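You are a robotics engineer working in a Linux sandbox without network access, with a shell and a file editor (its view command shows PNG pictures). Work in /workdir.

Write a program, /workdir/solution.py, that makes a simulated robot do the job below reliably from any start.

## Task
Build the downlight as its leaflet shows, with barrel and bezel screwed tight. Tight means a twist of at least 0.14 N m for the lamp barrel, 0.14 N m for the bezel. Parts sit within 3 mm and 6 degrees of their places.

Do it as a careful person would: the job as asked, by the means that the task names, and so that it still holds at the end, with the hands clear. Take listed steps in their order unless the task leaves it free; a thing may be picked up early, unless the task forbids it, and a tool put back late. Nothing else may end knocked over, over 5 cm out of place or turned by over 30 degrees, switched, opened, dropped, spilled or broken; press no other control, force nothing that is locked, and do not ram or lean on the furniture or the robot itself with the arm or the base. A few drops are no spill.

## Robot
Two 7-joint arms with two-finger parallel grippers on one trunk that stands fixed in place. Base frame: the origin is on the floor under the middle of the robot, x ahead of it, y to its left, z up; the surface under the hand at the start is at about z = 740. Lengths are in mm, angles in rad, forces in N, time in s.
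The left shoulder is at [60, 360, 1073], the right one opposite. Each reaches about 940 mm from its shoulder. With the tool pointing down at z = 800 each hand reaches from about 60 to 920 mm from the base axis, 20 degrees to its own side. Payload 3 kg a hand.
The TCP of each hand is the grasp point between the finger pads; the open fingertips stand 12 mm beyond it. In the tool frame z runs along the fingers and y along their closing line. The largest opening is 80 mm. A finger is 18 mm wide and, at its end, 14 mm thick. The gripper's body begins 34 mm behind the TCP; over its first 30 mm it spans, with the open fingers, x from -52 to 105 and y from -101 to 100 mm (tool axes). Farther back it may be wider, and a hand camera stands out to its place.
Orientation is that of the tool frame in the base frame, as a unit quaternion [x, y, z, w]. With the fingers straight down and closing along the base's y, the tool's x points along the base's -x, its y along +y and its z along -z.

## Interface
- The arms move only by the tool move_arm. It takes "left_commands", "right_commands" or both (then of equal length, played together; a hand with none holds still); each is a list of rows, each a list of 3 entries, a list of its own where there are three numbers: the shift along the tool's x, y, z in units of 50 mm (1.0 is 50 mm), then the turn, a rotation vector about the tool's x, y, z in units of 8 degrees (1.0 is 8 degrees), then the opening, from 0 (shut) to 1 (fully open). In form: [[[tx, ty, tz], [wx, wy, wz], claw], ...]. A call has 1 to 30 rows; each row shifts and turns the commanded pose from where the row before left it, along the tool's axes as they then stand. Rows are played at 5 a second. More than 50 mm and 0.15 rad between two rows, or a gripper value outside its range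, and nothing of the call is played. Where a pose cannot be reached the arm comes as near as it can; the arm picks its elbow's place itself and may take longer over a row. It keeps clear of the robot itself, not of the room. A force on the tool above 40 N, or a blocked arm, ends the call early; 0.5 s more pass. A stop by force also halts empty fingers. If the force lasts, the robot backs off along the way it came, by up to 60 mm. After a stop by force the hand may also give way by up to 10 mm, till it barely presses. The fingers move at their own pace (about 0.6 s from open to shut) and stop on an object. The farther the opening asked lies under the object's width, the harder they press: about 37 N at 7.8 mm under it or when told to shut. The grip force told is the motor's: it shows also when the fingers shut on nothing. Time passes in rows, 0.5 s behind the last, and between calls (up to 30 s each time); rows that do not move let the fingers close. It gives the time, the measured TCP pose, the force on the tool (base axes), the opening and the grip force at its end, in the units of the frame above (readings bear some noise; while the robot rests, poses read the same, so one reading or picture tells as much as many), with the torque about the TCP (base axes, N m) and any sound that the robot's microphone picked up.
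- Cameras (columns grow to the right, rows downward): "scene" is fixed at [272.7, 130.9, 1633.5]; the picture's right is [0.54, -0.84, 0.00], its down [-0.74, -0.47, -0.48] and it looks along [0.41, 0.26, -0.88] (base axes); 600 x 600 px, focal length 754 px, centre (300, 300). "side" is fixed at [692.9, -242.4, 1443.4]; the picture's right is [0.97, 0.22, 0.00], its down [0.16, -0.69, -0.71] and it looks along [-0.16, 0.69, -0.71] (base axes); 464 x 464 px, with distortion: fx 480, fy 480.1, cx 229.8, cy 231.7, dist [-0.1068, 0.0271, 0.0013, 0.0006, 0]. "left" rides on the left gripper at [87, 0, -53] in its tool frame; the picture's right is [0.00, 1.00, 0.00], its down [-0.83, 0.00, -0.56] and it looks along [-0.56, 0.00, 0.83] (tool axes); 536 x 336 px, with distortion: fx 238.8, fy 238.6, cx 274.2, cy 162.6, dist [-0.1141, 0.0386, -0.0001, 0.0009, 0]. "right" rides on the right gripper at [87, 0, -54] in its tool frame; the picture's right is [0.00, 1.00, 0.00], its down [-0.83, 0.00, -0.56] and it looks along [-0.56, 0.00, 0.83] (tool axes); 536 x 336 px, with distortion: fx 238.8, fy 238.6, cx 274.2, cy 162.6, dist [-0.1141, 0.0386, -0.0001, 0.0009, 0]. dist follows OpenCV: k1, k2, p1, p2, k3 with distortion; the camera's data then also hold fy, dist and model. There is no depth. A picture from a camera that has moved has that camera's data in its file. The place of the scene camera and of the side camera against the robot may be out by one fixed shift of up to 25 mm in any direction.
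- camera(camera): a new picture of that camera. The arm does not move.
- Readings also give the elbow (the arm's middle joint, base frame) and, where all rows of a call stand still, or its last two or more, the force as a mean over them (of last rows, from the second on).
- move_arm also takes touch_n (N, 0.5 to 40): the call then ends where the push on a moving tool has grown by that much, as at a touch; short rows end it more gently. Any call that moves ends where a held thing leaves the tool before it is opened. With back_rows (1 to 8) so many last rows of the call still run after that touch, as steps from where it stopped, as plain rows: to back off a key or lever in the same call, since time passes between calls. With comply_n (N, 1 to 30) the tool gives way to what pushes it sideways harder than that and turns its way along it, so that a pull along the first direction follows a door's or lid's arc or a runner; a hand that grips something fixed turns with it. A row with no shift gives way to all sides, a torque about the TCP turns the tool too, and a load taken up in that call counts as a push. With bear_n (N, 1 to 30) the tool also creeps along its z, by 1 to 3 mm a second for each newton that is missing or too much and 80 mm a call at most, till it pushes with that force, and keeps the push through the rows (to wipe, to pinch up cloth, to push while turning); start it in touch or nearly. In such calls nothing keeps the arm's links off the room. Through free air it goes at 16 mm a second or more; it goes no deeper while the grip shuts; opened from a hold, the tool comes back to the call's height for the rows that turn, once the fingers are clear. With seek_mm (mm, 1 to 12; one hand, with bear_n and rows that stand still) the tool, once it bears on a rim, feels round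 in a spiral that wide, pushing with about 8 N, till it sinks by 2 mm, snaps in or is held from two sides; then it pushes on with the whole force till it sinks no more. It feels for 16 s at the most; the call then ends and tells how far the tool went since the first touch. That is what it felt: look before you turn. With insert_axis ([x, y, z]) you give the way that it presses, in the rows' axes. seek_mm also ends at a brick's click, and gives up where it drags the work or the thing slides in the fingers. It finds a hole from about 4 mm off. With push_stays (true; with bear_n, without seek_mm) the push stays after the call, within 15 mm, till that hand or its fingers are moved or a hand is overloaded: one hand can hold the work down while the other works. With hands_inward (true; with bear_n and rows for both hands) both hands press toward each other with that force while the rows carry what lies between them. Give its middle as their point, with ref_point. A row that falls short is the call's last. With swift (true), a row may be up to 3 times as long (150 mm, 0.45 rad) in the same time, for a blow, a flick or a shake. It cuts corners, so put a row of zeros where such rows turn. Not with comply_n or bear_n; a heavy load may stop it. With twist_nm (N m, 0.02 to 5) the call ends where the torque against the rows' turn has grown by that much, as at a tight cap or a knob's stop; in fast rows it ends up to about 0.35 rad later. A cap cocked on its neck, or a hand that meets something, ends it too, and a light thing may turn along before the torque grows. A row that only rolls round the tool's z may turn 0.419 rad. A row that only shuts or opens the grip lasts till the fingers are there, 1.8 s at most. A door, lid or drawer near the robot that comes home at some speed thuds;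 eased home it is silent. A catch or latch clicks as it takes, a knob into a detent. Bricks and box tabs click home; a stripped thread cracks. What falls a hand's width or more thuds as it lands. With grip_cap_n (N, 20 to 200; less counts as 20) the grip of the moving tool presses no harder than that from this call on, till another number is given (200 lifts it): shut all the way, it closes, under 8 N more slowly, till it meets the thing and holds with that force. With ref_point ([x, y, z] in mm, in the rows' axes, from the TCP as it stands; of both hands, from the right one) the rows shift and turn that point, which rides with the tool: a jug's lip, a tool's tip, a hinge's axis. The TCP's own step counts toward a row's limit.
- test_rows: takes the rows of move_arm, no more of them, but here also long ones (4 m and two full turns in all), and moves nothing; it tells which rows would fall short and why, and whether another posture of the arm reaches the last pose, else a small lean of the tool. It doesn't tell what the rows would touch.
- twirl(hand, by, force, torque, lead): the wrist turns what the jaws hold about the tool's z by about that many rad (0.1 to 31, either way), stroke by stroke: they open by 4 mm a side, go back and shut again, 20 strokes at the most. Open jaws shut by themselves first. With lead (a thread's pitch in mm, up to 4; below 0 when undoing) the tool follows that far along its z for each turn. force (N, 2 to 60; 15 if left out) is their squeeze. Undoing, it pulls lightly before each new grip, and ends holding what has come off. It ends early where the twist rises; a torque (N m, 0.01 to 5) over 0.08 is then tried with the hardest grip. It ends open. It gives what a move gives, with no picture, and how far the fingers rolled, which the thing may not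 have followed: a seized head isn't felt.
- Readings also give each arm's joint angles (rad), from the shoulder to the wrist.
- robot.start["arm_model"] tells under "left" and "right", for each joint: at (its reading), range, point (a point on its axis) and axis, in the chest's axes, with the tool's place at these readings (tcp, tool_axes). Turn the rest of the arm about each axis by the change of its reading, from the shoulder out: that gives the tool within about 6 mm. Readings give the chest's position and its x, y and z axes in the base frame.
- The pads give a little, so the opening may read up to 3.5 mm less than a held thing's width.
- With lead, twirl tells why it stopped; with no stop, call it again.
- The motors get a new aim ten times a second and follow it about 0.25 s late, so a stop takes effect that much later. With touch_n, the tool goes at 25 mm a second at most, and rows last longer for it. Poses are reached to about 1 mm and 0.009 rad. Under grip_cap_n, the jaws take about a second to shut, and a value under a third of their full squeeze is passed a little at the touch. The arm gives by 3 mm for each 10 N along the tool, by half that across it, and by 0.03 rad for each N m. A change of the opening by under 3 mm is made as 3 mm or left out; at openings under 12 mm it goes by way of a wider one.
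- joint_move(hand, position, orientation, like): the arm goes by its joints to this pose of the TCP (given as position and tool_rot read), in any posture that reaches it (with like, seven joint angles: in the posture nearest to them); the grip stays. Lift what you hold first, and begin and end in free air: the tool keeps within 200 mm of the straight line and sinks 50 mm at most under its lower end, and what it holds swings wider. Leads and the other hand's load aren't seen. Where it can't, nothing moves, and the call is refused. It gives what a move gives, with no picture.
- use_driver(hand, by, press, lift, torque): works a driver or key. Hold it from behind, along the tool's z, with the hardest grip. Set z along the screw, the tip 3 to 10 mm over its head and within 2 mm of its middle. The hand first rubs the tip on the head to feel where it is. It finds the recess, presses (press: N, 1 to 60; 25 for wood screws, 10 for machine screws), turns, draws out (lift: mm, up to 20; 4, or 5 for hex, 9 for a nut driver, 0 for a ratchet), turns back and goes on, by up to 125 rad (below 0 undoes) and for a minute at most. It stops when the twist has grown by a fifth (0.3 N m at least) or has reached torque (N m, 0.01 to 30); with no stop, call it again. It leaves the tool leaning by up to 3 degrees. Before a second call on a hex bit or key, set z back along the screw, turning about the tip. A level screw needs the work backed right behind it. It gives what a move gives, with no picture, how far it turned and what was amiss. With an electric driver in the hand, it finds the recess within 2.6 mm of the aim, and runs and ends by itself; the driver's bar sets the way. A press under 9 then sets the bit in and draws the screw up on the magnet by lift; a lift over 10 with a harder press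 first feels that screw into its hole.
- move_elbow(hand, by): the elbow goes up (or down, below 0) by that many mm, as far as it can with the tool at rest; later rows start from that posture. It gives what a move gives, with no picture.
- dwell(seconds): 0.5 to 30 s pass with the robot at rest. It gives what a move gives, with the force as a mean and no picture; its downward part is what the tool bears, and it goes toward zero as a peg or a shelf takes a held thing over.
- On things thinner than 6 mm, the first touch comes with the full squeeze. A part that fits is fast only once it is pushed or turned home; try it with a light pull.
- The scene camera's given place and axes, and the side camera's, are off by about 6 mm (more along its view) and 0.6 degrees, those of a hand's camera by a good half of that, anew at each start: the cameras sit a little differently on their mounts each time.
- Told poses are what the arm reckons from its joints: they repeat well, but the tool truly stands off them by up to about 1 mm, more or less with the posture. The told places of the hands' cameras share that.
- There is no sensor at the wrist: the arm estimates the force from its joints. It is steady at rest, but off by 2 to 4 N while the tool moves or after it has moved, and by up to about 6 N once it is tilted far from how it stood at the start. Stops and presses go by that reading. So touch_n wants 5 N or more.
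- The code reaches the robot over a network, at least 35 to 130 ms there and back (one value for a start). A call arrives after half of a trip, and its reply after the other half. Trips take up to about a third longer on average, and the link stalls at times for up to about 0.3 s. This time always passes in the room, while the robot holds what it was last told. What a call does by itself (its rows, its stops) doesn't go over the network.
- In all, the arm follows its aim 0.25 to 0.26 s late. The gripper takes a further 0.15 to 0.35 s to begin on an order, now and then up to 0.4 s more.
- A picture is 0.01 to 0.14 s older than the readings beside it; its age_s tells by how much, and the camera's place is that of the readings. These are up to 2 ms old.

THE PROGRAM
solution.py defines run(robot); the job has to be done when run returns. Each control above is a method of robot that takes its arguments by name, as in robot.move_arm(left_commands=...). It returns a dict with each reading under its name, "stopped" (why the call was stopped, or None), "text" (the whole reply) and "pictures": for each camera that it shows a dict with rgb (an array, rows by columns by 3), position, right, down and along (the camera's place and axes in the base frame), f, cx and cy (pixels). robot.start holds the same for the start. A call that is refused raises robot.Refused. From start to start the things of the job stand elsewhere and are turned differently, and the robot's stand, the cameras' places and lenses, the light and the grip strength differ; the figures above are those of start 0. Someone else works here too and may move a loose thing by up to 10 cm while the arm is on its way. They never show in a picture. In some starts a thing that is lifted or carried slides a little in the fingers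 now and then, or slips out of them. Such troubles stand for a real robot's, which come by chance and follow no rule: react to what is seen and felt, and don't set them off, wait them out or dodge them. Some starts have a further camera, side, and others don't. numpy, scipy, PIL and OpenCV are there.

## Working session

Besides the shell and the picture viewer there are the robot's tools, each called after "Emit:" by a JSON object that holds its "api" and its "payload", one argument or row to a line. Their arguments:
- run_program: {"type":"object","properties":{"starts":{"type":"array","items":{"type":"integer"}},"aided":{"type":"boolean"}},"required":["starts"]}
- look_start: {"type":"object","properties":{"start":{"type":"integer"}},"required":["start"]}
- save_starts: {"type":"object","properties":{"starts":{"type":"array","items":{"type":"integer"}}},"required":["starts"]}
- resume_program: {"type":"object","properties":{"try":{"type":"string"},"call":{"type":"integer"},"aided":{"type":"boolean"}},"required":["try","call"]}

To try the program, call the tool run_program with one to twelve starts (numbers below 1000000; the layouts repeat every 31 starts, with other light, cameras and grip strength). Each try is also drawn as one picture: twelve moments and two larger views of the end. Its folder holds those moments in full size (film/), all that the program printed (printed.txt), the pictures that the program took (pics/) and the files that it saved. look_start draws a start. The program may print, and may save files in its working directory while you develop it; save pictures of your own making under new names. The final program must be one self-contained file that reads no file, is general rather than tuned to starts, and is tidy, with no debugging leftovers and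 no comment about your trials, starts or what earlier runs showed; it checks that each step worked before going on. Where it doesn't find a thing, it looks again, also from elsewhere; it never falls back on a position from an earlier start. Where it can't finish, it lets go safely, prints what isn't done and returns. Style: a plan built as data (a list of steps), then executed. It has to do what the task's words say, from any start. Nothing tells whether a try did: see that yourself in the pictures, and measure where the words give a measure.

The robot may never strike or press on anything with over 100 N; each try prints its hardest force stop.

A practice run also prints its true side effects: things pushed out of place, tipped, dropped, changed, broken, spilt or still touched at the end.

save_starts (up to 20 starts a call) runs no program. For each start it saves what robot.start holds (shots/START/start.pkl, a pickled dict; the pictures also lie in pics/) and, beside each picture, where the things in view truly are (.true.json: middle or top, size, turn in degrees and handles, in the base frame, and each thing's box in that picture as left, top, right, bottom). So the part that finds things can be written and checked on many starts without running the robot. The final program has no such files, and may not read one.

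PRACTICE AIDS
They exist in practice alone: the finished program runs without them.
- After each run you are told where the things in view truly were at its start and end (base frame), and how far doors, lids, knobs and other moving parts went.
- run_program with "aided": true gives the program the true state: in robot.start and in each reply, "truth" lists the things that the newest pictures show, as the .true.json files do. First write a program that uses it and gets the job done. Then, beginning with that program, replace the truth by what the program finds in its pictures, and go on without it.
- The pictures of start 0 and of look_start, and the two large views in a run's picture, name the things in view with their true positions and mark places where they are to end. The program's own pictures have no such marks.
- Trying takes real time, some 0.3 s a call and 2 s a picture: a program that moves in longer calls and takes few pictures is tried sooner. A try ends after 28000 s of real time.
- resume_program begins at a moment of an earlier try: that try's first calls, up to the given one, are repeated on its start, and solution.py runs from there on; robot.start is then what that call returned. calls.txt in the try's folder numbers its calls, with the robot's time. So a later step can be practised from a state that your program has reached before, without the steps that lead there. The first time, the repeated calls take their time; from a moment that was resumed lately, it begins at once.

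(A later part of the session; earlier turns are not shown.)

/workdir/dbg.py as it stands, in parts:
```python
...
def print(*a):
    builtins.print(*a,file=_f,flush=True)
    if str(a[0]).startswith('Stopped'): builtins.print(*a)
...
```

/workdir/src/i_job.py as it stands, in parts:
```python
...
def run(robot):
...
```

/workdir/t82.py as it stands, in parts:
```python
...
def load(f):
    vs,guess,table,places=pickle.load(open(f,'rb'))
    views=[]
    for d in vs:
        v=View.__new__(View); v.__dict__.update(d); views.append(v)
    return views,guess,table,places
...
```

```bash
cd /workdir && python3 perch.py 081_start{16,2,5,7,14,21}
```

```text
#### 081_start16
 s2 ex0
first <-2,-5,42 t31 @139> [ the heat sink is not to be seen. ] [ the heat sink is not to be seen. ] [ the heat sink is not to be seen. ] [ the heat sink is not to be seen. ] [ the heat sink is not to be seen. ] [ the heat sink is not to be seen. ] [ the heat sink is not to be seen. ]
#### 081_start2

first <-6,11,38 t0 @67> [ the heat sink is not to be seen. ] [ the heat sink is not to be seen. ] [ the heat sink is not to be seen. ] [ the heat sink is not to be seen. ] [ the heat sink is not to be seen. ] [ the heat sink is not to be seen. ] [ the heat sink is not to be seen. ]
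#### 081_start5

first <-10,43,9 t180 @93> ex180 s0 <-182,-14,7 t90 @145> ex90 s0 <-183,-18,4 t16 @180> ex0 <-5,-9,105 t17 @203>
second <5,13,43 t39 @259> [ the heat sink is not to be seen. ] [ the heat sink is not to be seen. ] [ the heat sink is not to be seen. ] [ the heat sink is not to be seen. ] [ the heat sink is not to be seen. ] [ the heat sink is not to be seen. ] [ the heat sink is not to be seen. ]
#### 081_start7
 { move_arm stopped in row 5 (left hand): the held thing left the to } [ the heat sink slips out of the fingers. ] ex0
first <71,13,7 t90 @135> ex-90 s2 <155,-28,7 t90 @185> ex-90 s0 <157,-37,4 t16 @219> ex0 <0,-10,106 t16 @248>
second <25,-52,20 t92 @295> { move_arm stopped in row 4 (left hand): the held thing left the to } [ the LED module slips out of the fingers. ] ex0
LED <84,9,4 t180 @374> ex180 s0 <179,-60,4 t0 @475> ex0 <16,1,106 t0 @499> <0,-1,75 t0 @501> <0,-1,51 t0 @508> [ the LED module does not go on as it is held. ] <179,-59,4 t0 @695> ex0 <15,3,106 t0 @734> <-1,0,75 t0 @736> <-1,0,51 t1 @743> [ the LED module does not go on as it is held. ] <176,-58,4 t0 @927> ex0 <14,2,105 t0 @966> <0,-1,75 t0 @968> <-1,0,51 t0 @975> [ the LED module does not go on as it is held. ] <177,-57,4 t0 @1161> ex0 <14,3,101 t0 @1200> <-1,1,71 t0 @1202> <-2,1,51 t0 @1209> [ the LED module does not go on as it is held. ] <177,-57,4 t0 @1391> ex0 <15,3,105 t0 @1430> <0,0,75 t0 @1432> <1,1,51 t0 @1439> <-3,1,50 t0 @1527> <1,0,51 t0 @1543> [ the LED module does not go on as it is held. ] <177,-57,4 t0 @1625> ex0 <15,3,105 t0 @1664> <0,1,75 t0 @1666> <0,1,51 t1 @1673> [ the LED module does not go on as it is held. ] <176,-57,4 t0 @1851>
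#### 081_start14

first <-18,-70,7 t90 @66> ex-90 s1 <-94,-148,7 t90 @118> ex-90 s0 <-89,-133,4 t16 @152> ex0 <-9,-5,106 t16 @174>
second <-1,70,7 t90 @221> ex90 s1 <-79,-135,7 t90 @275> ex90 s0 [ the second clip is not between the fingers. ] ex90 s0 [ the second clip is not between the fingers. ] ex90 s0 [ the second clip is not between the fingers. ] ex90 s0
#### 081_start21

first <4,-66,20 t92 @68> ex0 s1 <13,-130,20 t92 @115> ex0 s1 <18,-138,20 t92 @152> ex0 s1 { joint_move stopped (left hand): the held thing left the tool; the } [ the first clip slips out of the fingers. ] <10,-119,4 t16 @175> ex0 <-10,-9,106 t27 @212>
second <-4,88,7 t90 @258> ex-90 s1 <-17,-145,7 t90 @308> ex-90 s0 <-14,-133,4 t16 @341> ex0 <9,6,105 t26 @369>
LED <-57,24,4 t180 @418> ex180 s0 <-18,-131,4 t0 @514> ex0 <-2,-2,105 t0 @539> <-1,-1,75 t0 @541> <0,0,44 t0 @553>
barrel <0,0,54 t0 @580>
bezel <91,-62,10 t180 @882> ex180 s0 { move_arm stopped in row 5 (left hand): the held thing left the to } [ the bezel slips out of the fingers. ] <94,-67,10 t180 @918> ex180 s0 { move_arm stopped in row 2 (left hand): the held thing left the to } [ the bezel slips out of the fingers. ] <88,-134,10 t180 @976> ex180 s0 <65,-167,10 t0 @1048> ex180 s0 <79,-80,10 t0 @1107> exNone [ the bezel is not where it was. ] ex0 <-1,0,101 t0 @1154> <0,-1,76 t1 @1162>
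```

```bash
cd /workdir && n=$(grep -n 'DROPPED second' runs/081_start14/out.txt | cut -d: -f1); tail -n +$n runs/081_start14/out.txt | grep -v '^     sight\|search\|paddle at\|^survey\|^       ' | cut -c1-170 | awk '/ pic /{k=$0; sub(/.*call [0-9]+/,"",k); if(k==p) next; p=k} {print}' | tail -34; python3 - <<'EOF'
import pickle,numpy as np
np.set_printoptions(suppress=True,precision=2,linewidth=200)
st,calls=pickle.load(open('/workdir/runs/081_start14/calls.pkl','rb'))
for c in calls[-5:]: print(c[0],{k:(np.round(v,2) if k!='left_commands' and k!='camera' and k!='hand' else '') for k,v in c[1].items()},c[2].get('left_position'),c[2].get('left_joint angles'))
EOF
tail -4 runs/081_start14/calls.txt
```

```text
DROPPED second clip [-1.33 -0.3   0.  ] 71.07847284607146
  Looking again: dropped.
     pic 39 call 221 ('sink', 520, 344, 763, 24, 0) ('clip', 519, 414, 747, 89, 90) ('clip', 562, 363, 762, 24, 4)
   lies [523.6  424.64 752.78] [2.   2.25 3.06 2.81 1.97] (93, Lie(height=10.5, tilt=0, roll=90))
examined second clip Place(top=array([523.6 , 424.64, 752.78]), yaw=93, lie=Lie(height=10.5, tilt=0, roll=90))
seize second clip 1 [93.   0.  -0.5] 14.2 13.5
   grip [-0.6  -0.04 -0.1 ] 6.3
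lay down [433.89 204.   740.  ] [-105.     0.    -0.5]
     pic 46 call 275 ('sink', 520, 344, 763, 24, 0) ('clip', 441, 209, 747, -105, 90) ('clip', 562, 363, 762, 24, 4)
   lies [433.41 203.38 751.82] [2.06 2.38 3.27 2.95 2.13] (-102, Lie(height=10.5, tilt=0, roll=90))
examined second clip Place(top=array([433.41, 203.38, 751.82]), yaw=-102, lie=Lie(height=10.5, tilt=0, roll=90))
seize second clip 0 [-12.   25.   -0.9] 39.0 13.5
   grip [ 0.75  0.02 18.72] 0.0
  Looking again: the second clip is not between the fingers.
   lies [433.29 203.5  752.04] [2.1  2.38 3.28 2.94 2.1 ] (-102, Lie(height=10.5, tilt=0, roll=90))
examined second clip Place(top=array([433.29, 203.5 , 752.04]), yaw=-102, lie=Lie(height=10.5, tilt=0, roll=90))
seize second clip 0 [-12.   25.   -0.9] 39.0 13.5
   grip [ 0.87 -0.19 17.32] 0.0
  Looking again: the second clip is not between the fingers.
   lies [433.54 203.5  752.73] [2.1  2.34 3.11 2.85 2.08] (-102, Lie(height=10.5, tilt=0, roll=90))
examined second clip Place(top=array([433.54, 203.5 , 752.73]), yaw=-102, lie=Lie(height=10.5, tilt=0, roll=90))
seize second clip 0 [-12.   25.   -0.9] 39.0 13.5
   grip [ 0.42 -0.8  18.72] 0.0
  Looking again: the second clip is not between the fingers.
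   lies [433.53 203.36 751.2 ] [2.04 2.43 3.36 3.02 2.19] (-99, Lie(height=10.5, tilt=0, roll=90))
examined second clip Place(top=array([433.53, 203.36, 751.2 ]), yaw=-99, lie=Lie(height=10.5, tilt=0, roll=90))
seize second clip 0 [-9.  25.  -0.9] 39.0 13.5
   grip [-0.09  0.15 10.82] 37.8
lay down [433.89 204.   740.  ] [-15.  -50.   -0.5]
Stopped: it found no way there; nothing moved. Not done: put the second clip in; set the LED module on its pins; set the barrel on; screw the barrel tight; put the reflec
     pic 70 call 387 ('sink', 520, 344, 763, 24, 0) ('clip', 442, 209, 867, -100, 90) ('clip', 562, 363, 762, 24, 4)
lay down [433.89 204.   740.  ] [-30.   25.   -0.5]
   travel gap -100.0 -0.9 [433.89 204.   838.5  -30.    25.    -0.5 ]
   NO WAY [435.3  211.7  900.7   -9.    25.    -1.63] [433.89 204.   838.5  -30.    25.    -0.5 ] (array([[ 2.34,  0.25, -1.63,  2.79,  1.41,  0.01, -0.81],
move_arm {'left_commands': ''} [435.0, 212.9, 786.8] [0.784, 0.428, -0.335, 2.85, 0.007, -0.517, 0.34]
move_arm {'left_commands': ''} [435.7, 211.3, 886.1] [1.644, 0.063, -0.937, 2.775, 1.356, -0.183, -0.826]
camera {'camera': ''} None None
move_arm {'left_commands': ''} [435.3, 211.7, 900.7] [2.342, 0.29, -1.63, 2.793, 1.379, 0.047, -0.764]
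move_arm {'left_commands': ''} [436.8, 212.3, 949.6] [2.571, 0.613, -1.911, 2.829, 1.223, 0.374, -0.579]
386 511.6 s move_arm
387 512.2 s camera
388 513.4 s move_arm
389 515.4 s move_arm
```

```bash
cd /workdir && python3 - <<'EOF'
import pickle,numpy as np,cv2,re
def pics(run,calls):
    log=pickle.load(open(f'/workdir/runs/{run}/log.pkl','rb'))
    out=[]
    for c in calls:
        e=min(log,key=lambda e:abs(e['call']-c)); im=cv2.imdecode(e['pic']['rgb'],1)[:,:,::-1].copy()
        cv2.putText(im,f"{run[4:]} {e['call']}",(5,20),0,0.6,(0,255,255),2); out.append(im)
    return out
ims=pics('081_start21',[82,86,89])+pics('081_start14',[275,278,281])+pics('081_start2',[67,72,76])
cv2.imwrite('/workdir/v.png',np.vstack([np.hstack(ims[i:i+3]) for i in range(0,9,3)]))
EOF
```

```text
(no output)
```

View /workdir/v.png

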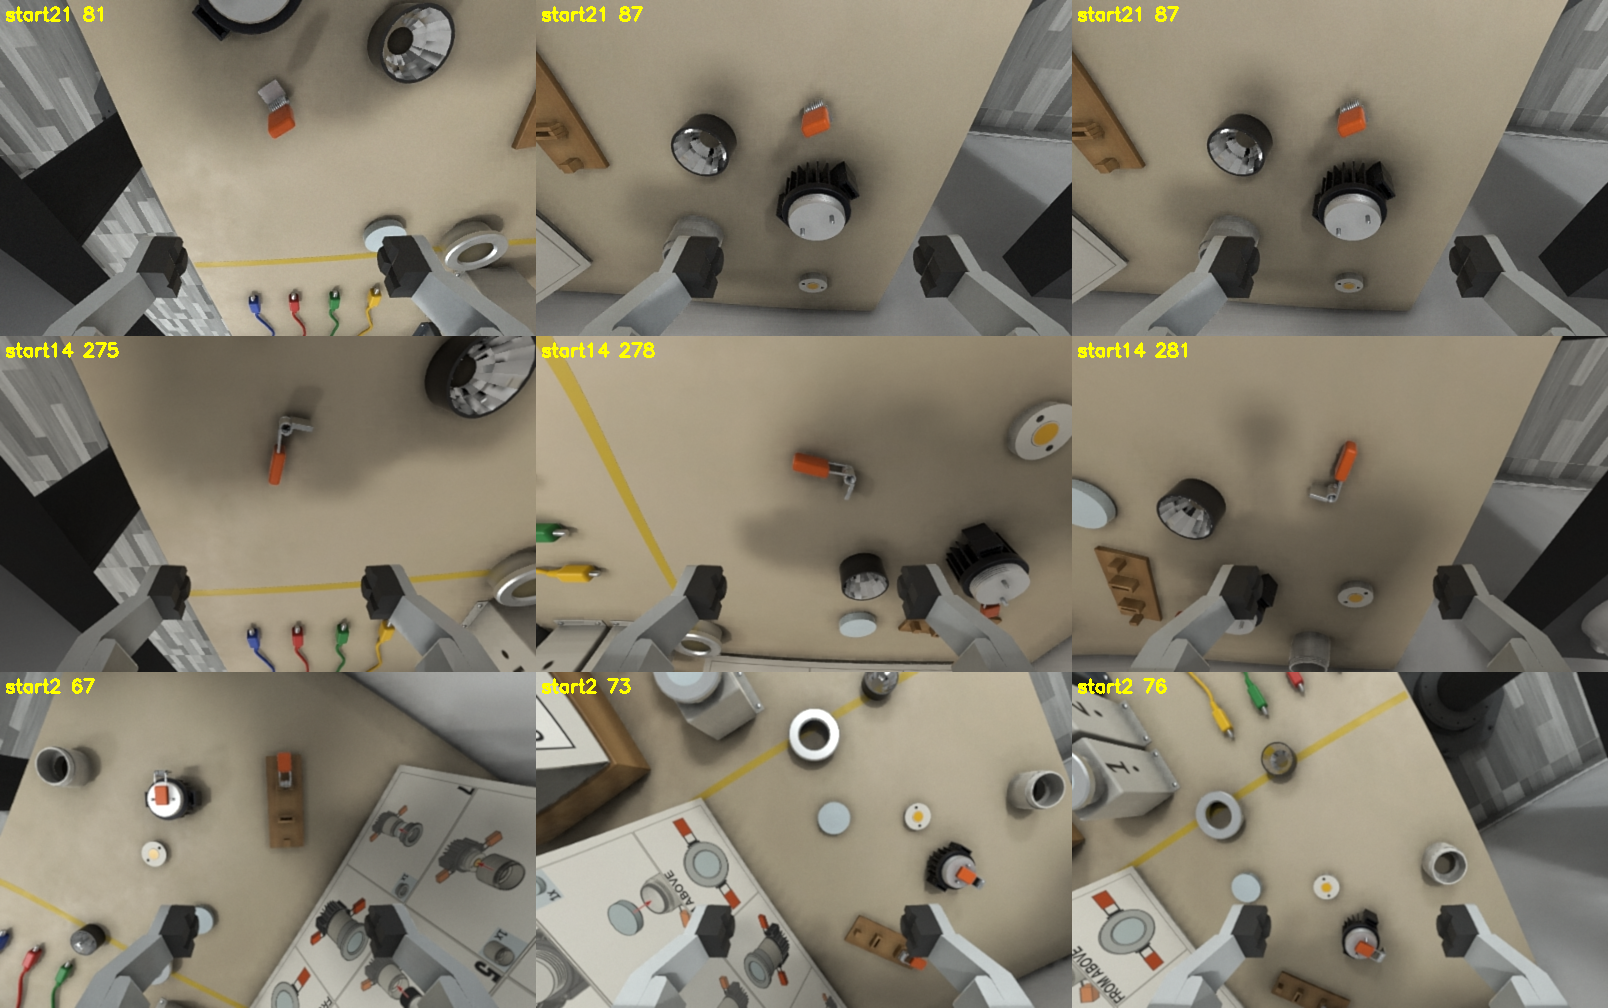

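```bash
cd /workdir && wc -l src/* && cat src/i_job.py
```

```text
  154 src/a_head.py
   85 src/b_arm.py
   89 src/c_hand.py
  180 src/d_room.py
   56 src/e_view.py
  220 src/f_find.py
  138 src/g_eye.py
  269 src/h_scout.py
  634 src/i_job.py
 1825 total


# ---------------------------------------------------------------- the job


@dataclass(frozen=True)
class Fit:
    """How a part is held and how it goes on. Heights are those of its foot above the table."""
    part: Part
    grip: float    # the TCP above the foot
    width: float   # between the pads
    rim: float     # where it would be caught if it were off its place
    seat: float    # where it comes to rest
    play: tuple    # how far under and over its seat it may be felt to be
    crown: Part    # what the top of the lamp then looks like
    key: float = 0  # the turn after which it fits again, 0 for any


def lamp_with(name, top, edge, *rims, axis=None):
    return Part(f"lamp with the {name}", 32, top, edge, rims, axis=axis)


# The barrel's foot as it shows under the lens, which has some play.
UNDER_LENS = Edge((drum(23.8, -34, -47),), -1, np.r_[drum(22, 0), drum(23, -21)], (9, 9, 9, 0.15))
SINK_FIT = Fit(SINK, 45.5, 39, 0, 0, (0, 0), SINK, 180)
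CLIP_FITS = [Fit(clip, 21.5, 14.2, 18.7, 8.8, (-3, 7), SINK, 360) for clip in CLIPS]
LED_FIT = Fit(LED, 13.5, 32.9, 46, 40, (-3, 3), lamp_with("LED module", 47.5, LED.edge, 17, 6.5), 180)
BARREL_FIT = Fit(BARREL, 24, 47.7, 40, 36.5, (-12, 1.8), lamp_with("barrel", 70.5, BARREL.edge, 20.5, 22.5))
REFLECTOR_FIT = Fit(REFLECTOR, 26, 38.9, 66, 53, (-4, 4),
                    lamp_with("reflector", 70, Edge((drum(20, 0, -3.5),), 1), 18, 20))
LENS_FIT = Fit(LENS, 16, 38.5, 70, 67.3, (-2.2, 1.4),
               lamp_with("lens", 79, Edge((drum(20, 0, -9),)), 20, axis=UNDER_LENS))
BEZEL_FIT = Fit(BEZEL, 23, 59.2, 65, 65, (-12, 1.3), lamp_with("bezel", 85.8, Edge((drum(29.8, 0),)), 17, 30))
PITCHES = (0, -10, 10, -20, 20, -30, 30)
TIPPING = (25, -50)   # the pitches at which a clip is gripped and let go to give it a quarter turn
ROLLING = (28, -56)   # the same for a round part
LOWEST = 13.5         # the TCP above the table with the fingertips just clear of it
WIDEST = 62           # what the jaws open fully for
FEEL = 0.9 * block(range(-3, 4), range(-2, 3), [0])   # where to try when a part is caught: forward, sideways
LIGHT_PUSH, FIRM_PUSHES = 11, (25, 27, 29, 29)        # N, for running a ring down and for tightening it
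TIGHT = 0.18                                          # N m: what is asked for, and a margin
TRIES = 8


def dip(pitch):
    """How much lower the fingers' lowest corner is when they are pitched."""
    return max(0.0, 12 * np.cos(np.radians(pitch)) + 9 * abs(np.sin(np.radians(pitch))) - 12)


def approach(top, grip, pitch):
    """Two places to look at a part from, and where the TCP grips it."""
    return [top + 105 * UP, top + (45 + 1.7 * max(pitch, 0)) * UP, at_height(top, grip + dip(pitch))]


def opening_for(width):
    return min(80, width + 18)


class Builder(Scout):
    """The steps of the job."""

    def __init__(self, robot):
        super().__init__(Hand(robot))
        self.creep = np.zeros(3)   # how the hand gives way sideways for each mm that it presses down
        self.blocked = []          # yaws at which the hand met something on its way down to the part in question

    def persist(self, action, arguments):
        """Does a step, looking the table over and starting anew whenever something is lost."""
        for attempt in range(TRIES):
            try:
                if attempt:
                    self.rise()
                    self.survey()
                return action(self, *arguments)
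            except Lost as trouble:
                reason = trouble
                print(f"  Looking again: {trouble}.")
        raise Failed(reason)

    def rise(self):
        """Lifts the hand above everything on the table."""
        hand = self.hand
        hand.glide(at_height(hand.aim, max(hand.aim[2] - TABLE, 150)))
        if not hand.hold:
            hand.jaws(80)

    def withdraw(self):
        """Puts down what the hand may still hold and lifts it clear."""
        with suppress(Lost, Failed, self.hand.robot.Refused):
            if self.hand.hold:
                self.rise()
                self.lay_down(self.hand.pitch)
        with suppress(Lost, self.hand.robot.Refused):
            self.hand.glide(at_height(self.hand.aim, 200))

    # ------------------------------------------------------------ picking up

    def ways_to(self, top, grip, width, yaws, pitches, spared):
        """The postures, the best first, in which the open fingers can come down to either side of a part."""
        yaws = [yaw for yaw in yaws if all(abs(wrap(yaw - other)) > 40 for other in self.blocked)]
        opening = opening_for(width)
        return self.pilot.postures(lambda _, pitch: approach(top, grip, pitch), yaws, pitches, opening, spared)

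    def cannot_reach(self, part):
        """With no way to a part left, gives it room if it lies at the lamp. After a new look, all ways count again."""
        self.blocked = []
        if part is not SINK and self.room.gap(self.places[part].top[None], ["lamp"])[0] < part.radius + 25:
            self.slide_lamp(part)
        raise Lost(f"the {part.name} is out of reach")

    def grip(self, part, point, yaw, narrowest, widest):
        """Comes down on a point and shuts the fingers."""
        hand, opening = self.hand, self.hand.opening
        hand.glide(at_height(point, hand.aim[2] - TABLE), yaw=yaw)
        aim = point - (hand.position - hand.aim)
        if not (hand.glide(aim + 2.5 * UP, touch_n=10) and hand.glide(aim, step=1)):
            self.blocked.append(hand.yaw)
            raise Lost(f"something is in the way to the {part.name}")
        hand.jaws(0)
        print("   grip", hand.position - point, hand.width)  #DBG
        if not narrowest < hand.width < widest:
            hand.jaws(opening)
            raise Lost(f"the {part.name} is not between the fingers")
        self.blocked = []

    def lift(self, hold):
        hand = self.hand
        hand.hold, self.lifted = hold, hold.part
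        del self.places[hold.part]
        self.mark()
        hand.glide(hand.aim + 20 * UP, step=10)
        hand.glide(hand.aim + 100 * UP)

    def way_to_take(self, fit):
        """A posture for picking a part up, at best one from which it can go on the lamp, and the grip's height."""
        part, place = fit.part, self.places[fit.part]
        grip = max(LOWEST, place.top[2] - TABLE + fit.grip - part.top)
        yaws, spared = (both_ways(place.yaw), (part, "holder")) if part in CLIPS else (YAWS, (part,))
        postures = self.ways_to(place.top, grip, fit.width, yaws, PITCHES, spared)
        for posture in postures:
            if self.placing(fit, place.level_pitch(*posture[:2]), place.yaw - posture[0], 0):
                return posture, grip
        return next(iter(postures), None), grip

    def take(self, fit):
        """Picks a loose part up."""
        hand, part = self.hand, fit.part
        self.set_upright(fit)
        place, (posture, grip) = self.places[part], self.way_to_take(fit)
        if posture is None:
            self.cannot_reach(part)
        print("take", part.name, posture)  #DBG
        hand.jaws(opening_for(fit.width))
        self.pilot.travel(approach(place.top, grip, posture[1])[0], posture)
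        views = []
        for station, span in enumerate((15, 5)):
            if station:
                hand.glide(approach(place.top, grip, posture[1])[station])
            views.append(self.eye.look())
            top = self.eye.locate(views[-1:], part, place.top, span)
            if top is None:
                raise Lost(f"the {part.name} is not where it was")
            print("   seen", turned(top - place.top, -hand.yaw))  #DBG
            place.top = np.r_[top[:2], place.top[2]]
        if part is SINK:
            place.yaw = pockets_yaw(views, top, range(0, 180, 4))
        elif part is LED:
            place.yaw = holes_yaw(views[1], top)
        elif part in CLIPS and place.lie is LEVEL:
            place.yaw = clip_yaw(views, top, self.eye.table)
        yaw = hand.yaw + (wrap(place.yaw - hand.yaw, 180) if part in CLIPS else 0)
        self.grip(part, approach(place.top, grip, posture[1])[2], yaw, fit.width - 2.5, fit.width + 2.5)
        pitch, top = place.level_pitch(hand.yaw, hand.pitch), (place.top - hand.position) @ hand.tool
        solid = block((-34, 14), (-11, 11), (-23, 6)) if part in CLIPS else drum(part.radius + 2, -8 - part.top, 2)
        hold = Hold(part, hand.width, top + turned(solid, place.yaw) @ attitude(hand.yaw, pitch), place.yaw - hand.yaw,
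                    pitch, (attitude(0, pitch) @ top - part.top * UP) * [1, 0, 1])
        if part in ROUND:
            xs, ys = np.arange(-1, 1, 0.02) * (fit.width / 2 + 3), np.arange(-1, 1, 0.04) * fit.width / 4
            hold.view = self.eye.look()
            hold.face = place.top + turned(block(xs, ys, [0]), hand.yaw).reshape(len(xs), -1, 3)
        self.lift(hold)

    # ------------------------------------------------------------ what has fallen over

    def set_upright(self, fit):
        """Sees to it that a part stands on the table the right way up, and that a clip is within reach."""
        part = fit.part
        for _ in range(TRIES):
            if self.places[part].lie is None:
                self.examine(part)
            place = self.places[part]
            if part in CLIPS and (place.lie.roll or not place.settled() or self.way_to_take(fit)[0] is None):
                self.shift_clip(fit)
            elif place.lie is ON_THE_LAMP:
                self.take_off(part)
            elif place.lie.roll:
                self.turn_over(fit)
            else:
                return
            self.places[part] = Place(at_height(self.hand.position, 7 if part in CLIPS else part.top), 0, None)
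            self.mark()
        raise Failed(f"the {part.name} does not turn the right way up")

    def seize(self, part, ways):
        """Picks a part up in the first of the ways that there is room for. Returns its number.

        A way is a point over the grip, the grip's height and width, and the yaws and pitches that will do."""
        hand = self.hand
        for spared, number in product([(part,), (part, "holder")], range(len(ways))):
            top, grip, width, yaws, pitches = ways[number]
            if grip > self.crown.top + 10:
                spared += ("lamp",)
            for posture in self.ways_to(top, grip, width, yaws, pitches, spared)[:1]:
                print("seize", part.name, number, posture, width, grip)  #DBG
                _, over, point = approach(top, grip, posture[1])
                hand.jaws(opening_for(width))
                self.pilot.travel(over, posture)
                self.grip(part, point, posture[0], 5, width + 6)
                self.lift(Hold(part, hand.width, block((-30, 30), (-30, 30), (-5, 30)), offset=-grip * UP))
                return number
        self.cannot_reach(part)

    def take_off(self, part):
        """Shuts the wide open jaws just above the lamp and carries the part that lies there to a free place."""
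        print(f"  Taking the {part.name} off the lamp.")
        self.seize(part, [(self.places[part].top, self.crown.top + TIP + 1, WIDEST, YAWS, PITCHES)])
        self.lay_down(self.hand.pitch)

    def shift_clip(self, fit):
        """Carries a clip to a free place, with a quarter turn about its length if it needs one and there is room."""
        hand, place = self.hand, self.places[fit.part]
        roll = place.lie.roll
        height = 0 if place.settled() and place.lie is not LEVEL else place.top[2] - TABLE
        by_ends = place.top + CLIP_MIDDLE * heading(place.yaw), max(LOWEST, height + 9), CLIP_LENGTH
        by_sides = place.top, max(LOWEST, height + 2), fit.width
        askew = by_ends[0], by_sides[1], CLIP_LENGTH - 4
        crosswise = both_ways(place.yaw + 90)
        legward = [yaw for yaw in crosswise if roll == 180 or abs(wrap(yaw - place.yaw - roll)) < 1]
        ways = [(*by_ends, legward, TIPPING[:1]), (*by_sides, both_ways(place.yaw), PITCHES),
                (*by_ends, crosswise, PITCHES), (*askew, YAWS[np.abs(wrap(YAWS - place.yaw, 180)) < 55], PITCHES)]
        if self.seize(fit.part, ways) == 0:
            self.lay_down(TIPPING[1], 0)
        else:
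            self.lay_down(hand.pitch, place.yaw + (-90 if roll < 0 else 90) - hand.yaw)

    def turn_over(self, fit):
        """Rolls a round part over on a free place, or only carries it there if it cannot be gripped for rolling."""
        part, place = fit.part, self.places[fit.part]
        width = WIDEST if part is SINK else fit.width   # the heat sink is taken across its pockets
        if place.lie is UPSIDE_DOWN:
            # The bezel is held above its flange. Like the lens, it tips upright by itself after a quarter turn.
            # The heat sink is held high, as it may be leaning on one pocket with the other in the air.
            twice = [max(LOWEST, part.top / 2), part.radius]
            grips = {BEZEL: [part.top], LENS: [LOWEST], SINK: [34]}.get(part, twice)
            ways = [(place.top, grips[0], width, YAWS, PITCHES)]
        else:
            # By its ends it is taken at its wall, which keeps the pads out of its bore.
            grips, wall, along = [part.radius], (part.radius - 3) * heading(place.yaw + 90), both_ways(place.yaw)
            footward = [yaw for yaw in along if part is not SINK or abs(wrap(yaw - place.yaw)) < 1]
            crosswise = both_ways(place.yaw + 90)
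            ways = [(place.top, part.radius, width, yaws, PITCHES) for yaws in (footward, along)]
            ways += [(place.top + side * wall, part.radius, part.top, crosswise, PITCHES) for side in (-1, 1)]
        if self.seize(part, ways) == 0:
            self.roll_over(grips)
        else:
            self.lay_down(self.hand.pitch, place.yaw - self.hand.yaw)

    def roll_over(self, grips):
        """Stands the held part on a free place and gives it a quarter turn from a new grip at each of these heights."""
        hand, hold = self.hand, self.hand.hold
        part = hold.part
        spot, posture = self.free_place(hand.pitch, swing=ROLLING)
        yaw, _, swivel = posture
        self.set_down(spot, posture)
        for grip in grips:
            self.let_go(24)
            self.pilot.travel(at_height(spot, 75), [yaw, ROLLING[0], swivel])
            self.grip(part, at_height(spot, grip + dip(ROLLING[0])), yaw, hold.width - 15, hold.width + 15)
            hand.hold = replace(hold, width=hand.width)
            hand.glide(at_height(spot, 60))
            self.pilot.travel(at_height(spot, 60), [yaw, ROLLING[1], swivel])
            self.lower(at_height(spot, part.radius + 9), part.radius - 2.5)
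        self.let_go(24)

    # ------------------------------------------------------------ putting down

    def lower(self, target, depth):
< truncated lines 299-347 >
... on a free place, opening the jaws fully as it may tip over."""
        self.set_down(*self.free_place(pitch, twist))
        self.let_go(80)

    def site_margin(self, spots, yaw):
        """How much room is left if the lamp stands on these spots with its pockets along yaw."""
        room = self.room
        things = [name for name in room.posts if name not in ("lamp", SINK)]
        gaps = [room.gap(spots + step * heading(yaw), things) - reach
                for step, reach in ((-PADDLE_REACH, 34), (0, 45), (PADDLE_REACH, 34))]
        return np.min([room.margin(spots), *gaps], 0)

    def slide_lamp(self, part):
        """Slides the lamp a little way off a part, holding it by the heat sink or by the barrel once that is on."""
        hand, lamp, room = self.hand, self.lamp, self.room
        print(f"  Sliding the lamp off the {part.name}.")
        self.find_lamp(self.across(), self.crown)
        height, width = (SINK_FIT.grip, SINK_FIT.width) if BARREL in self.to_fit else (58, BARREL_FIT.width)
        start = at_height(lamp.top, height)
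        spots = start + np.r_[25 * SPOKES, 45 * SPOKES]
        spots = spots[room.gap(spots, [part]) > room.gap(start[None], [part]) + 15]
        end = spots[self.site_margin(spots, lamp.yaw).argmax()]
        print("   slide lamp", start, end, self.site_margin(end[None], lamp.yaw))  #DBG
        yaws = YAWS[np.abs(wrap(YAWS - lamp.yaw, 180)) < 50]
        hand.jaws(opening_for(width))
        posture = self.pilot.best(lambda *_: [start + 60 * UP, start, end], yaws, PITCHES, hand.opening, ("lamp",))
        self.pilot.travel(start + 60 * UP, posture)
        self.grip(self.crown, start, posture[0], width - 3, width + 3)
        hand.glide(hand.aim + end - start, step=5)
        hand.jaws(opening_for(width))
        lamp.top = at_height(end, self.crown.top)
        self.mark()

    def make_room(self):
        """Moves the heat sink to a free place unless it has one. From then on it counts as the lamp."""
        if not self.hand.hold:
            self.set_upright(SINK_FIT)
            self.lamp.top = self.places[SINK].top
        lamp, yaws = self.lamp, (90, 60, 120, 30, 150, 0)
        spots = self.room.area(250, 10, SINK.top).reshape(-1, 3)
        margins = np.array([self.site_margin(spots, yaw).clip(None, 20) for yaw in yaws])
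        merit = margins - np.abs(np.subtract(yaws, 90))[:, None] / 20 - apart(spots, lamp.top) / 50
        sites = [(spots[best % len(spots)], yaws[best // len(spots)]) for best in np.argsort(-merit.ravel())[:60]]
        print("site", [self.site_margin(lamp.top[None], yaw)[0].round() for yaw in yaws], sites[0], margins.max())  #DBG
        if self.hand.hold or not self.has_room(yaws, min(0, margins.max() - 10)):
            self.move_sink(sites)
        self.find_lamp(self.across(), SINK)
        self.places.pop(SINK, None)
        self.to_fit.remove(SINK)
        self.mark()

    def has_room(self, yaws, enough):
        """Whether the heat sink has enough room as it stands. It is looked at only if it has at one of these yaws."""
        lamp = self.lamp
        if max(self.site_margin(lamp.top[None], yaw)[0] for yaw in yaws) < enough:
            return False
        self.find_lamp(0, SINK)
        self.places[SINK] = Place(lamp.top, lamp.yaw)
        return self.site_margin(lamp.top[None], lamp.yaw)[0] >= enough

    def move_sink(self, sites):
        """Carries the heat sink to the first of the sites, each a place and a yaw, that the hand can set it on."""
        hand, lamp = self.hand, self.lamp
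        if not hand.hold:
            lamp.top, lamp.yaw = sites[0]
            self.take(SINK_FIT)
        hold, self.gauged = hand.hold, np.zeros(3)
        for site in sites:
            lamp.top, lamp.yaw = site
            placing = self.placing(SINK_FIT, hold.pitch, hold.twist, hand.yaw)
            if placing:
                self.set_down(lamp.top - turned(hold.offset, placing[1][0]), placing[1])
                self.let_go()
                return
        self.lay_down(hand.pitch)
        raise Lost("the heat sink cannot be set in a free place as it is held")

    # ------------------------------------------------------------ putting on

    def goal(self, fit, side):
        """Where a part's top belongs, as seen from above."""
        return self.pocket(side) if fit.part in CLIPS else self.lamp.top

    def placing(self, fit, pitch, twist, near):
        """The side of the lamp and the posture for putting on a part that is turned by twist against the hand."""
        for side in [side for side in (0, 180) if side not in self.filled] if fit.part in CLIPS else [0]:
            def stations(*_):
                return [at_height(self.goal(fit, side), fit.seat + fit.grip + rise) for rise in (0, 30, 60, 90)]

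            yaws = YAWS
            if fit.key:
                yaws = wrap(self.lamp.yaw + side - twist, fit.key) + fit.key * np.arange(-1, 2)
                yaws = yaws[np.abs(yaws) < 200]
            for posture in self.pilot.postures(stations, yaws, [pitch], fit.width + 10, ("lamp", fit.part), near)[:1]:
                return side, posture
        return None

    def slid(self):
        """How far the held part is seen to have slid down in the fingers. For a clip that cannot be seen."""
        hold = self.hand.hold
        return slide(hold.view, self.eye.look(), hold.face) if hold.view else 0.0

    def feel_in(self, fit, side, posture):
        """Lowers the held part on its place, then on the places round it, till it goes down to its seat.

        A clip goes in a little nearer to the axis than it comes to rest, and if it goes too deep it has passed outside
        its pocket. A part that keeps going too deep has turned in the fingers."""
        hand, goal, depth = self.hand, self.goal(fit, side), fit.rim - fit.seat
        inward = (self.lamp.top - goal) * [1, 1, 0] / PADDLE_REACH
        target = at_height(goal + 0.9 * inward, fit.rim) - turned(hand.hold.offset, posture[0])
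        print("put", fit.part.name, side, posture, hand.hold.offset, self.lamp)  #DBG
        self.pilot.travel(target + 25 * UP, posture, ("lamp",))
        headroom, sideways = (4, 2.5) if fit.part in CLIPS else (0, 1.2)
        slid, too_deep = self.slid(), 0
        for step in sorted(FEEL, key=lambda step: np.hypot(step[0], step[1] * sideways))[:21]:
            held_up = self.lower(target + turned(step, hand.yaw) + (slid + headroom) * UP, depth + headroom)
            slid = self.slid()
            short = hand.position[2] - target[2] - slid + depth - 0.3 if held_up else -np.inf
            print("   feel", *step[:2].round(1), round(short, 1), "short")  #DBG
            if fit.play[0] < short < fit.play[1]:
                return True
            if short <= fit.play[0]:
                target, too_deep = target + 1.8 * inward, too_deep + 1
            if too_deep == 4:
                break
            hand.glide(at_height(hand.aim, target[2] - TABLE + slid + headroom + 5))
        return False

    def set_in(self, fit):
        """Takes the held part to the lamp and leaves it in its place."""
        hand, hold = self.hand, self.hand.hold
        placing = self.placing(fit, hold.pitch, hold.twist, hand.yaw)
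        if placing:
            self.find_lamp(placing[1][0], self.crown)
            placing = self.placing(fit, hold.pitch, hold.twist, hand.yaw)
        self.begun = True
        if not (placing and self.feel_in(fit, *placing)):
            self.rise()
            self.lay_down(hand.pitch)
            raise Lost(f"the {fit.part.name} does not go on as it is held")
        self.let_go()

    def put_on(self, fit):
        """Fetches a part, sets it on the lamp and checks that it sits there.

        A ring that is found on the lamp stays if it looks right, since its thread may have caught."""
        if fit.part in (BARREL, BEZEL) and not self.hand.hold and self.places[fit.part].lie is ON_THE_LAMP:
            with suppress(Lost):
                self.find_lamp(self.across(), fit.crown)
                del self.places[fit.part]
        if fit.part in self.places:
            self.take(fit)
        if self.hand.hold:
            self.set_in(fit)
        views = self.find_lamp(self.across(), fit.crown)
        if fit.part in self.missing_clips():
            seen = {side: self.eye.locate(views, fit.part, self.pocket(side), 12) for side in (0, 180)}
            print("   paddles", [None if seen[side] is None else turned(seen[side] - self.pocket(side), -self.lamp.yaw - side) for side in seen])  #DBG
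            self.filled = [side for side, paddle in seen.items() if paddle is not None and self.sits(paddle)]
            self.mark()
            if fit.part in self.missing_clips():
                raise Lost(f"the {fit.part.name} does not sit in its pocket")
        self.to_fit.remove(fit.part)

    # ------------------------------------------------------------ screwing

    def stroke(self, push, turns):
        """Presses the fingertips on the lamp's top and turns clockwise in steps.

        Returns the mean torque, or None if the hand was stopped."""
        hand, touch = self.hand, self.lamp.top + TIP * UP
        hand.glide(touch + 15 * UP, touch + 3 * UP)
        lag, rest = hand.position - hand.aim, hand.force[2]
        depth, torques = 0.3 * push, []
        for turn in (0, 0, *turns):
            if not hand.glide(touch - lag + depth * (self.creep - UP), yaw=hand.yaw - turn, step=4):
                hand.glide(hand.aim + 30 * UP)
                return None
            print("      ", turn, round(depth, 1), hand.position - touch, hand.force, hand.torque)  #DBG
            if turn:
                torques.append(hand.torque)
                self.creep -= 0.5 * (hand.position - touch) * [1, 1, 0] / depth
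            depth = np.clip(depth + 0.3 * (push + rest - hand.force[2]), 2, 18)
        give, height = (hand.position - lag - hand.aim)[2], hand.position[2] - TIP - TABLE + 0.3
        print("   give", round(give, 1))  #DBG
        hand.glide(hand.position - lag + UP, step=4)
        hand.glide(hand.aim + 30 * UP)
        if give < 1:
            raise Lost("the fingers find nothing to press on")
        self.crown = replace(self.crown, top=height)
        self.lamp.top = at_height(self.lamp.top, height)
        return np.mean(torques)

    def idle_torque(self):
        """What the torque reads while the hand turns clockwise in free air."""
        hand, torques = self.hand, []
        for _ in range(10):
            hand.glide(hand.aim, yaw=hand.yaw - 5)
            torques.append(hand.torque)
        return np.mean(torques)

    def screw(self, fit, radius, seat):
        """Screws the lamp's top ring down, pressing on it at this radius, till its top is at the height seat."""
        hand, lamp = self.hand, self.lamp
        hand.jaws(2 * radius - 14)

        def stations(yaw, _):
            return [lamp.top + TIP * UP, self.lookout(yaw)]

        posture = self.pilot.best(stations, YAWS, [0], hand.opening, ("lamp",), 60, (0, 60, 120))
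        print("screw", posture)  #DBG
        self.watch(posture)
        self.run_down(fit, posture, seat)
        self.tighten(posture)
        self.mark()

    def run_down(self, fit, posture, seat):
        """Turns the ring under a light push till it is down and the lamp turns along.

        If the lamp turns along before that, the ring is not in its thread."""
        for _ in range(25):
            self.stroke(LIGHT_PUSH, [30] * (4 if self.crown.top > seat + 0.8 else 2))
            print("stroke", round(self.crown.top, 2))  #DBG
            if self.watch(posture) > 25:
                if self.crown.top < seat + 2:
                    return
                self.centre(fit, posture)
        raise Failed(f"the {fit.part.name} does not screw down")

    def centre(self, fit, posture):
        """Nudges a ring to the middle between the paddles by shutting the jaws on it there, in two directions."""
        hand, opening = self.hand, self.hand.opening
        print(f"  Centring the {fit.part.name}.")
        self.mark()
        views = self.find_lamp(self.across(), self.crown)
        ends = [self.eye.locate(views, CLIPS[0], self.pocket(side)) for side in (0, 180)]
        if any(end is None for end in ends):
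            raise Lost("a clip is not to be seen")
        middle = at_height(np.mean(ends, 0), self.crown.top - fit.part.top + fit.grip)
        print("   off", self.lamp.top - middle)  #DBG
        hand.jaws(80)
        self.pilot.travel(middle + 40 * UP, posture, ("lamp",))
        for turn in (0, 90):
            self.grip(fit.part, middle, posture[0] - turn, fit.width - 3, fit.width + 3)
            hand.jaws(80)
        hand.glide(middle + 40 * UP)
        hand.jaws(opening)
        self.watch(posture)

    def tighten(self, posture):
        """Turns the ring under a firm push till the twist is felt to be enough.

        Only the table's friction holds the lamp, and that grows with the push. So the thread has borne a firm twist
        too when the lamp turns along under a firm push."""
        turned_along = False
        for push in FIRM_PUSHES:
            idle = self.idle_torque()
            self.pilot.travel(self.lamp.top + 40 * UP, posture, ("lamp",))
            torque = self.stroke(push, [5] * 10)
            turn = self.watch(posture)
            print("tighten", push, torque and round(torque - idle, 3), round(idle, 3), round(turn), self.crown.top)  #DBG
            if torque is not None:
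                print(f"  Twist of {torque - idle:.2f} N m under a push of {push} N.")
                if torque - idle > TIGHT:
                    return
                turned_along |= turn > 20
        if not turned_along:
            raise Failed("the ring does not get tight")


PLAN = [
    ("look the table over", Builder.explore),
    ("calibrate the hand's camera", Builder.calibrate),
    ("give the heat sink room", Builder.make_room),
    ("put the first clip in", Builder.put_on, CLIP_FITS[0]),
    ("put the second clip in", Builder.put_on, CLIP_FITS[1]),
    ("set the LED module on its pins", Builder.put_on, LED_FIT),
    ("set the barrel on", Builder.put_on, BARREL_FIT),
    ("screw the barrel tight", Builder.screw, BARREL_FIT, 21.4, 66),
    ("put the reflector in", Builder.put_on, REFLECTOR_FIT),
    ("lay the lens on", Builder.put_on, LENS_FIT),
    ("set the bezel on", Builder.put_on, BEZEL_FIT),
    ("screw the bezel tight", Builder.screw, BEZEL_FIT, 25, 81.3),
]


def run(robot):
    builder = Builder(robot)
    for number, (words, action, *arguments) in enumerate(PLAN):
        print(f"Step {number + 1}: {words}.")
        try:
            builder.persist(action, arguments)
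        except (Failed, robot.Refused) as trouble:
            print(f"Stopped: {trouble}. Not done: {'; '.join(step[0] for step in PLAN[number:])}.")
            builder.eye.look()  #DBG
            break
    else:
        print("The downlight is built.")
    builder.withdraw()
```

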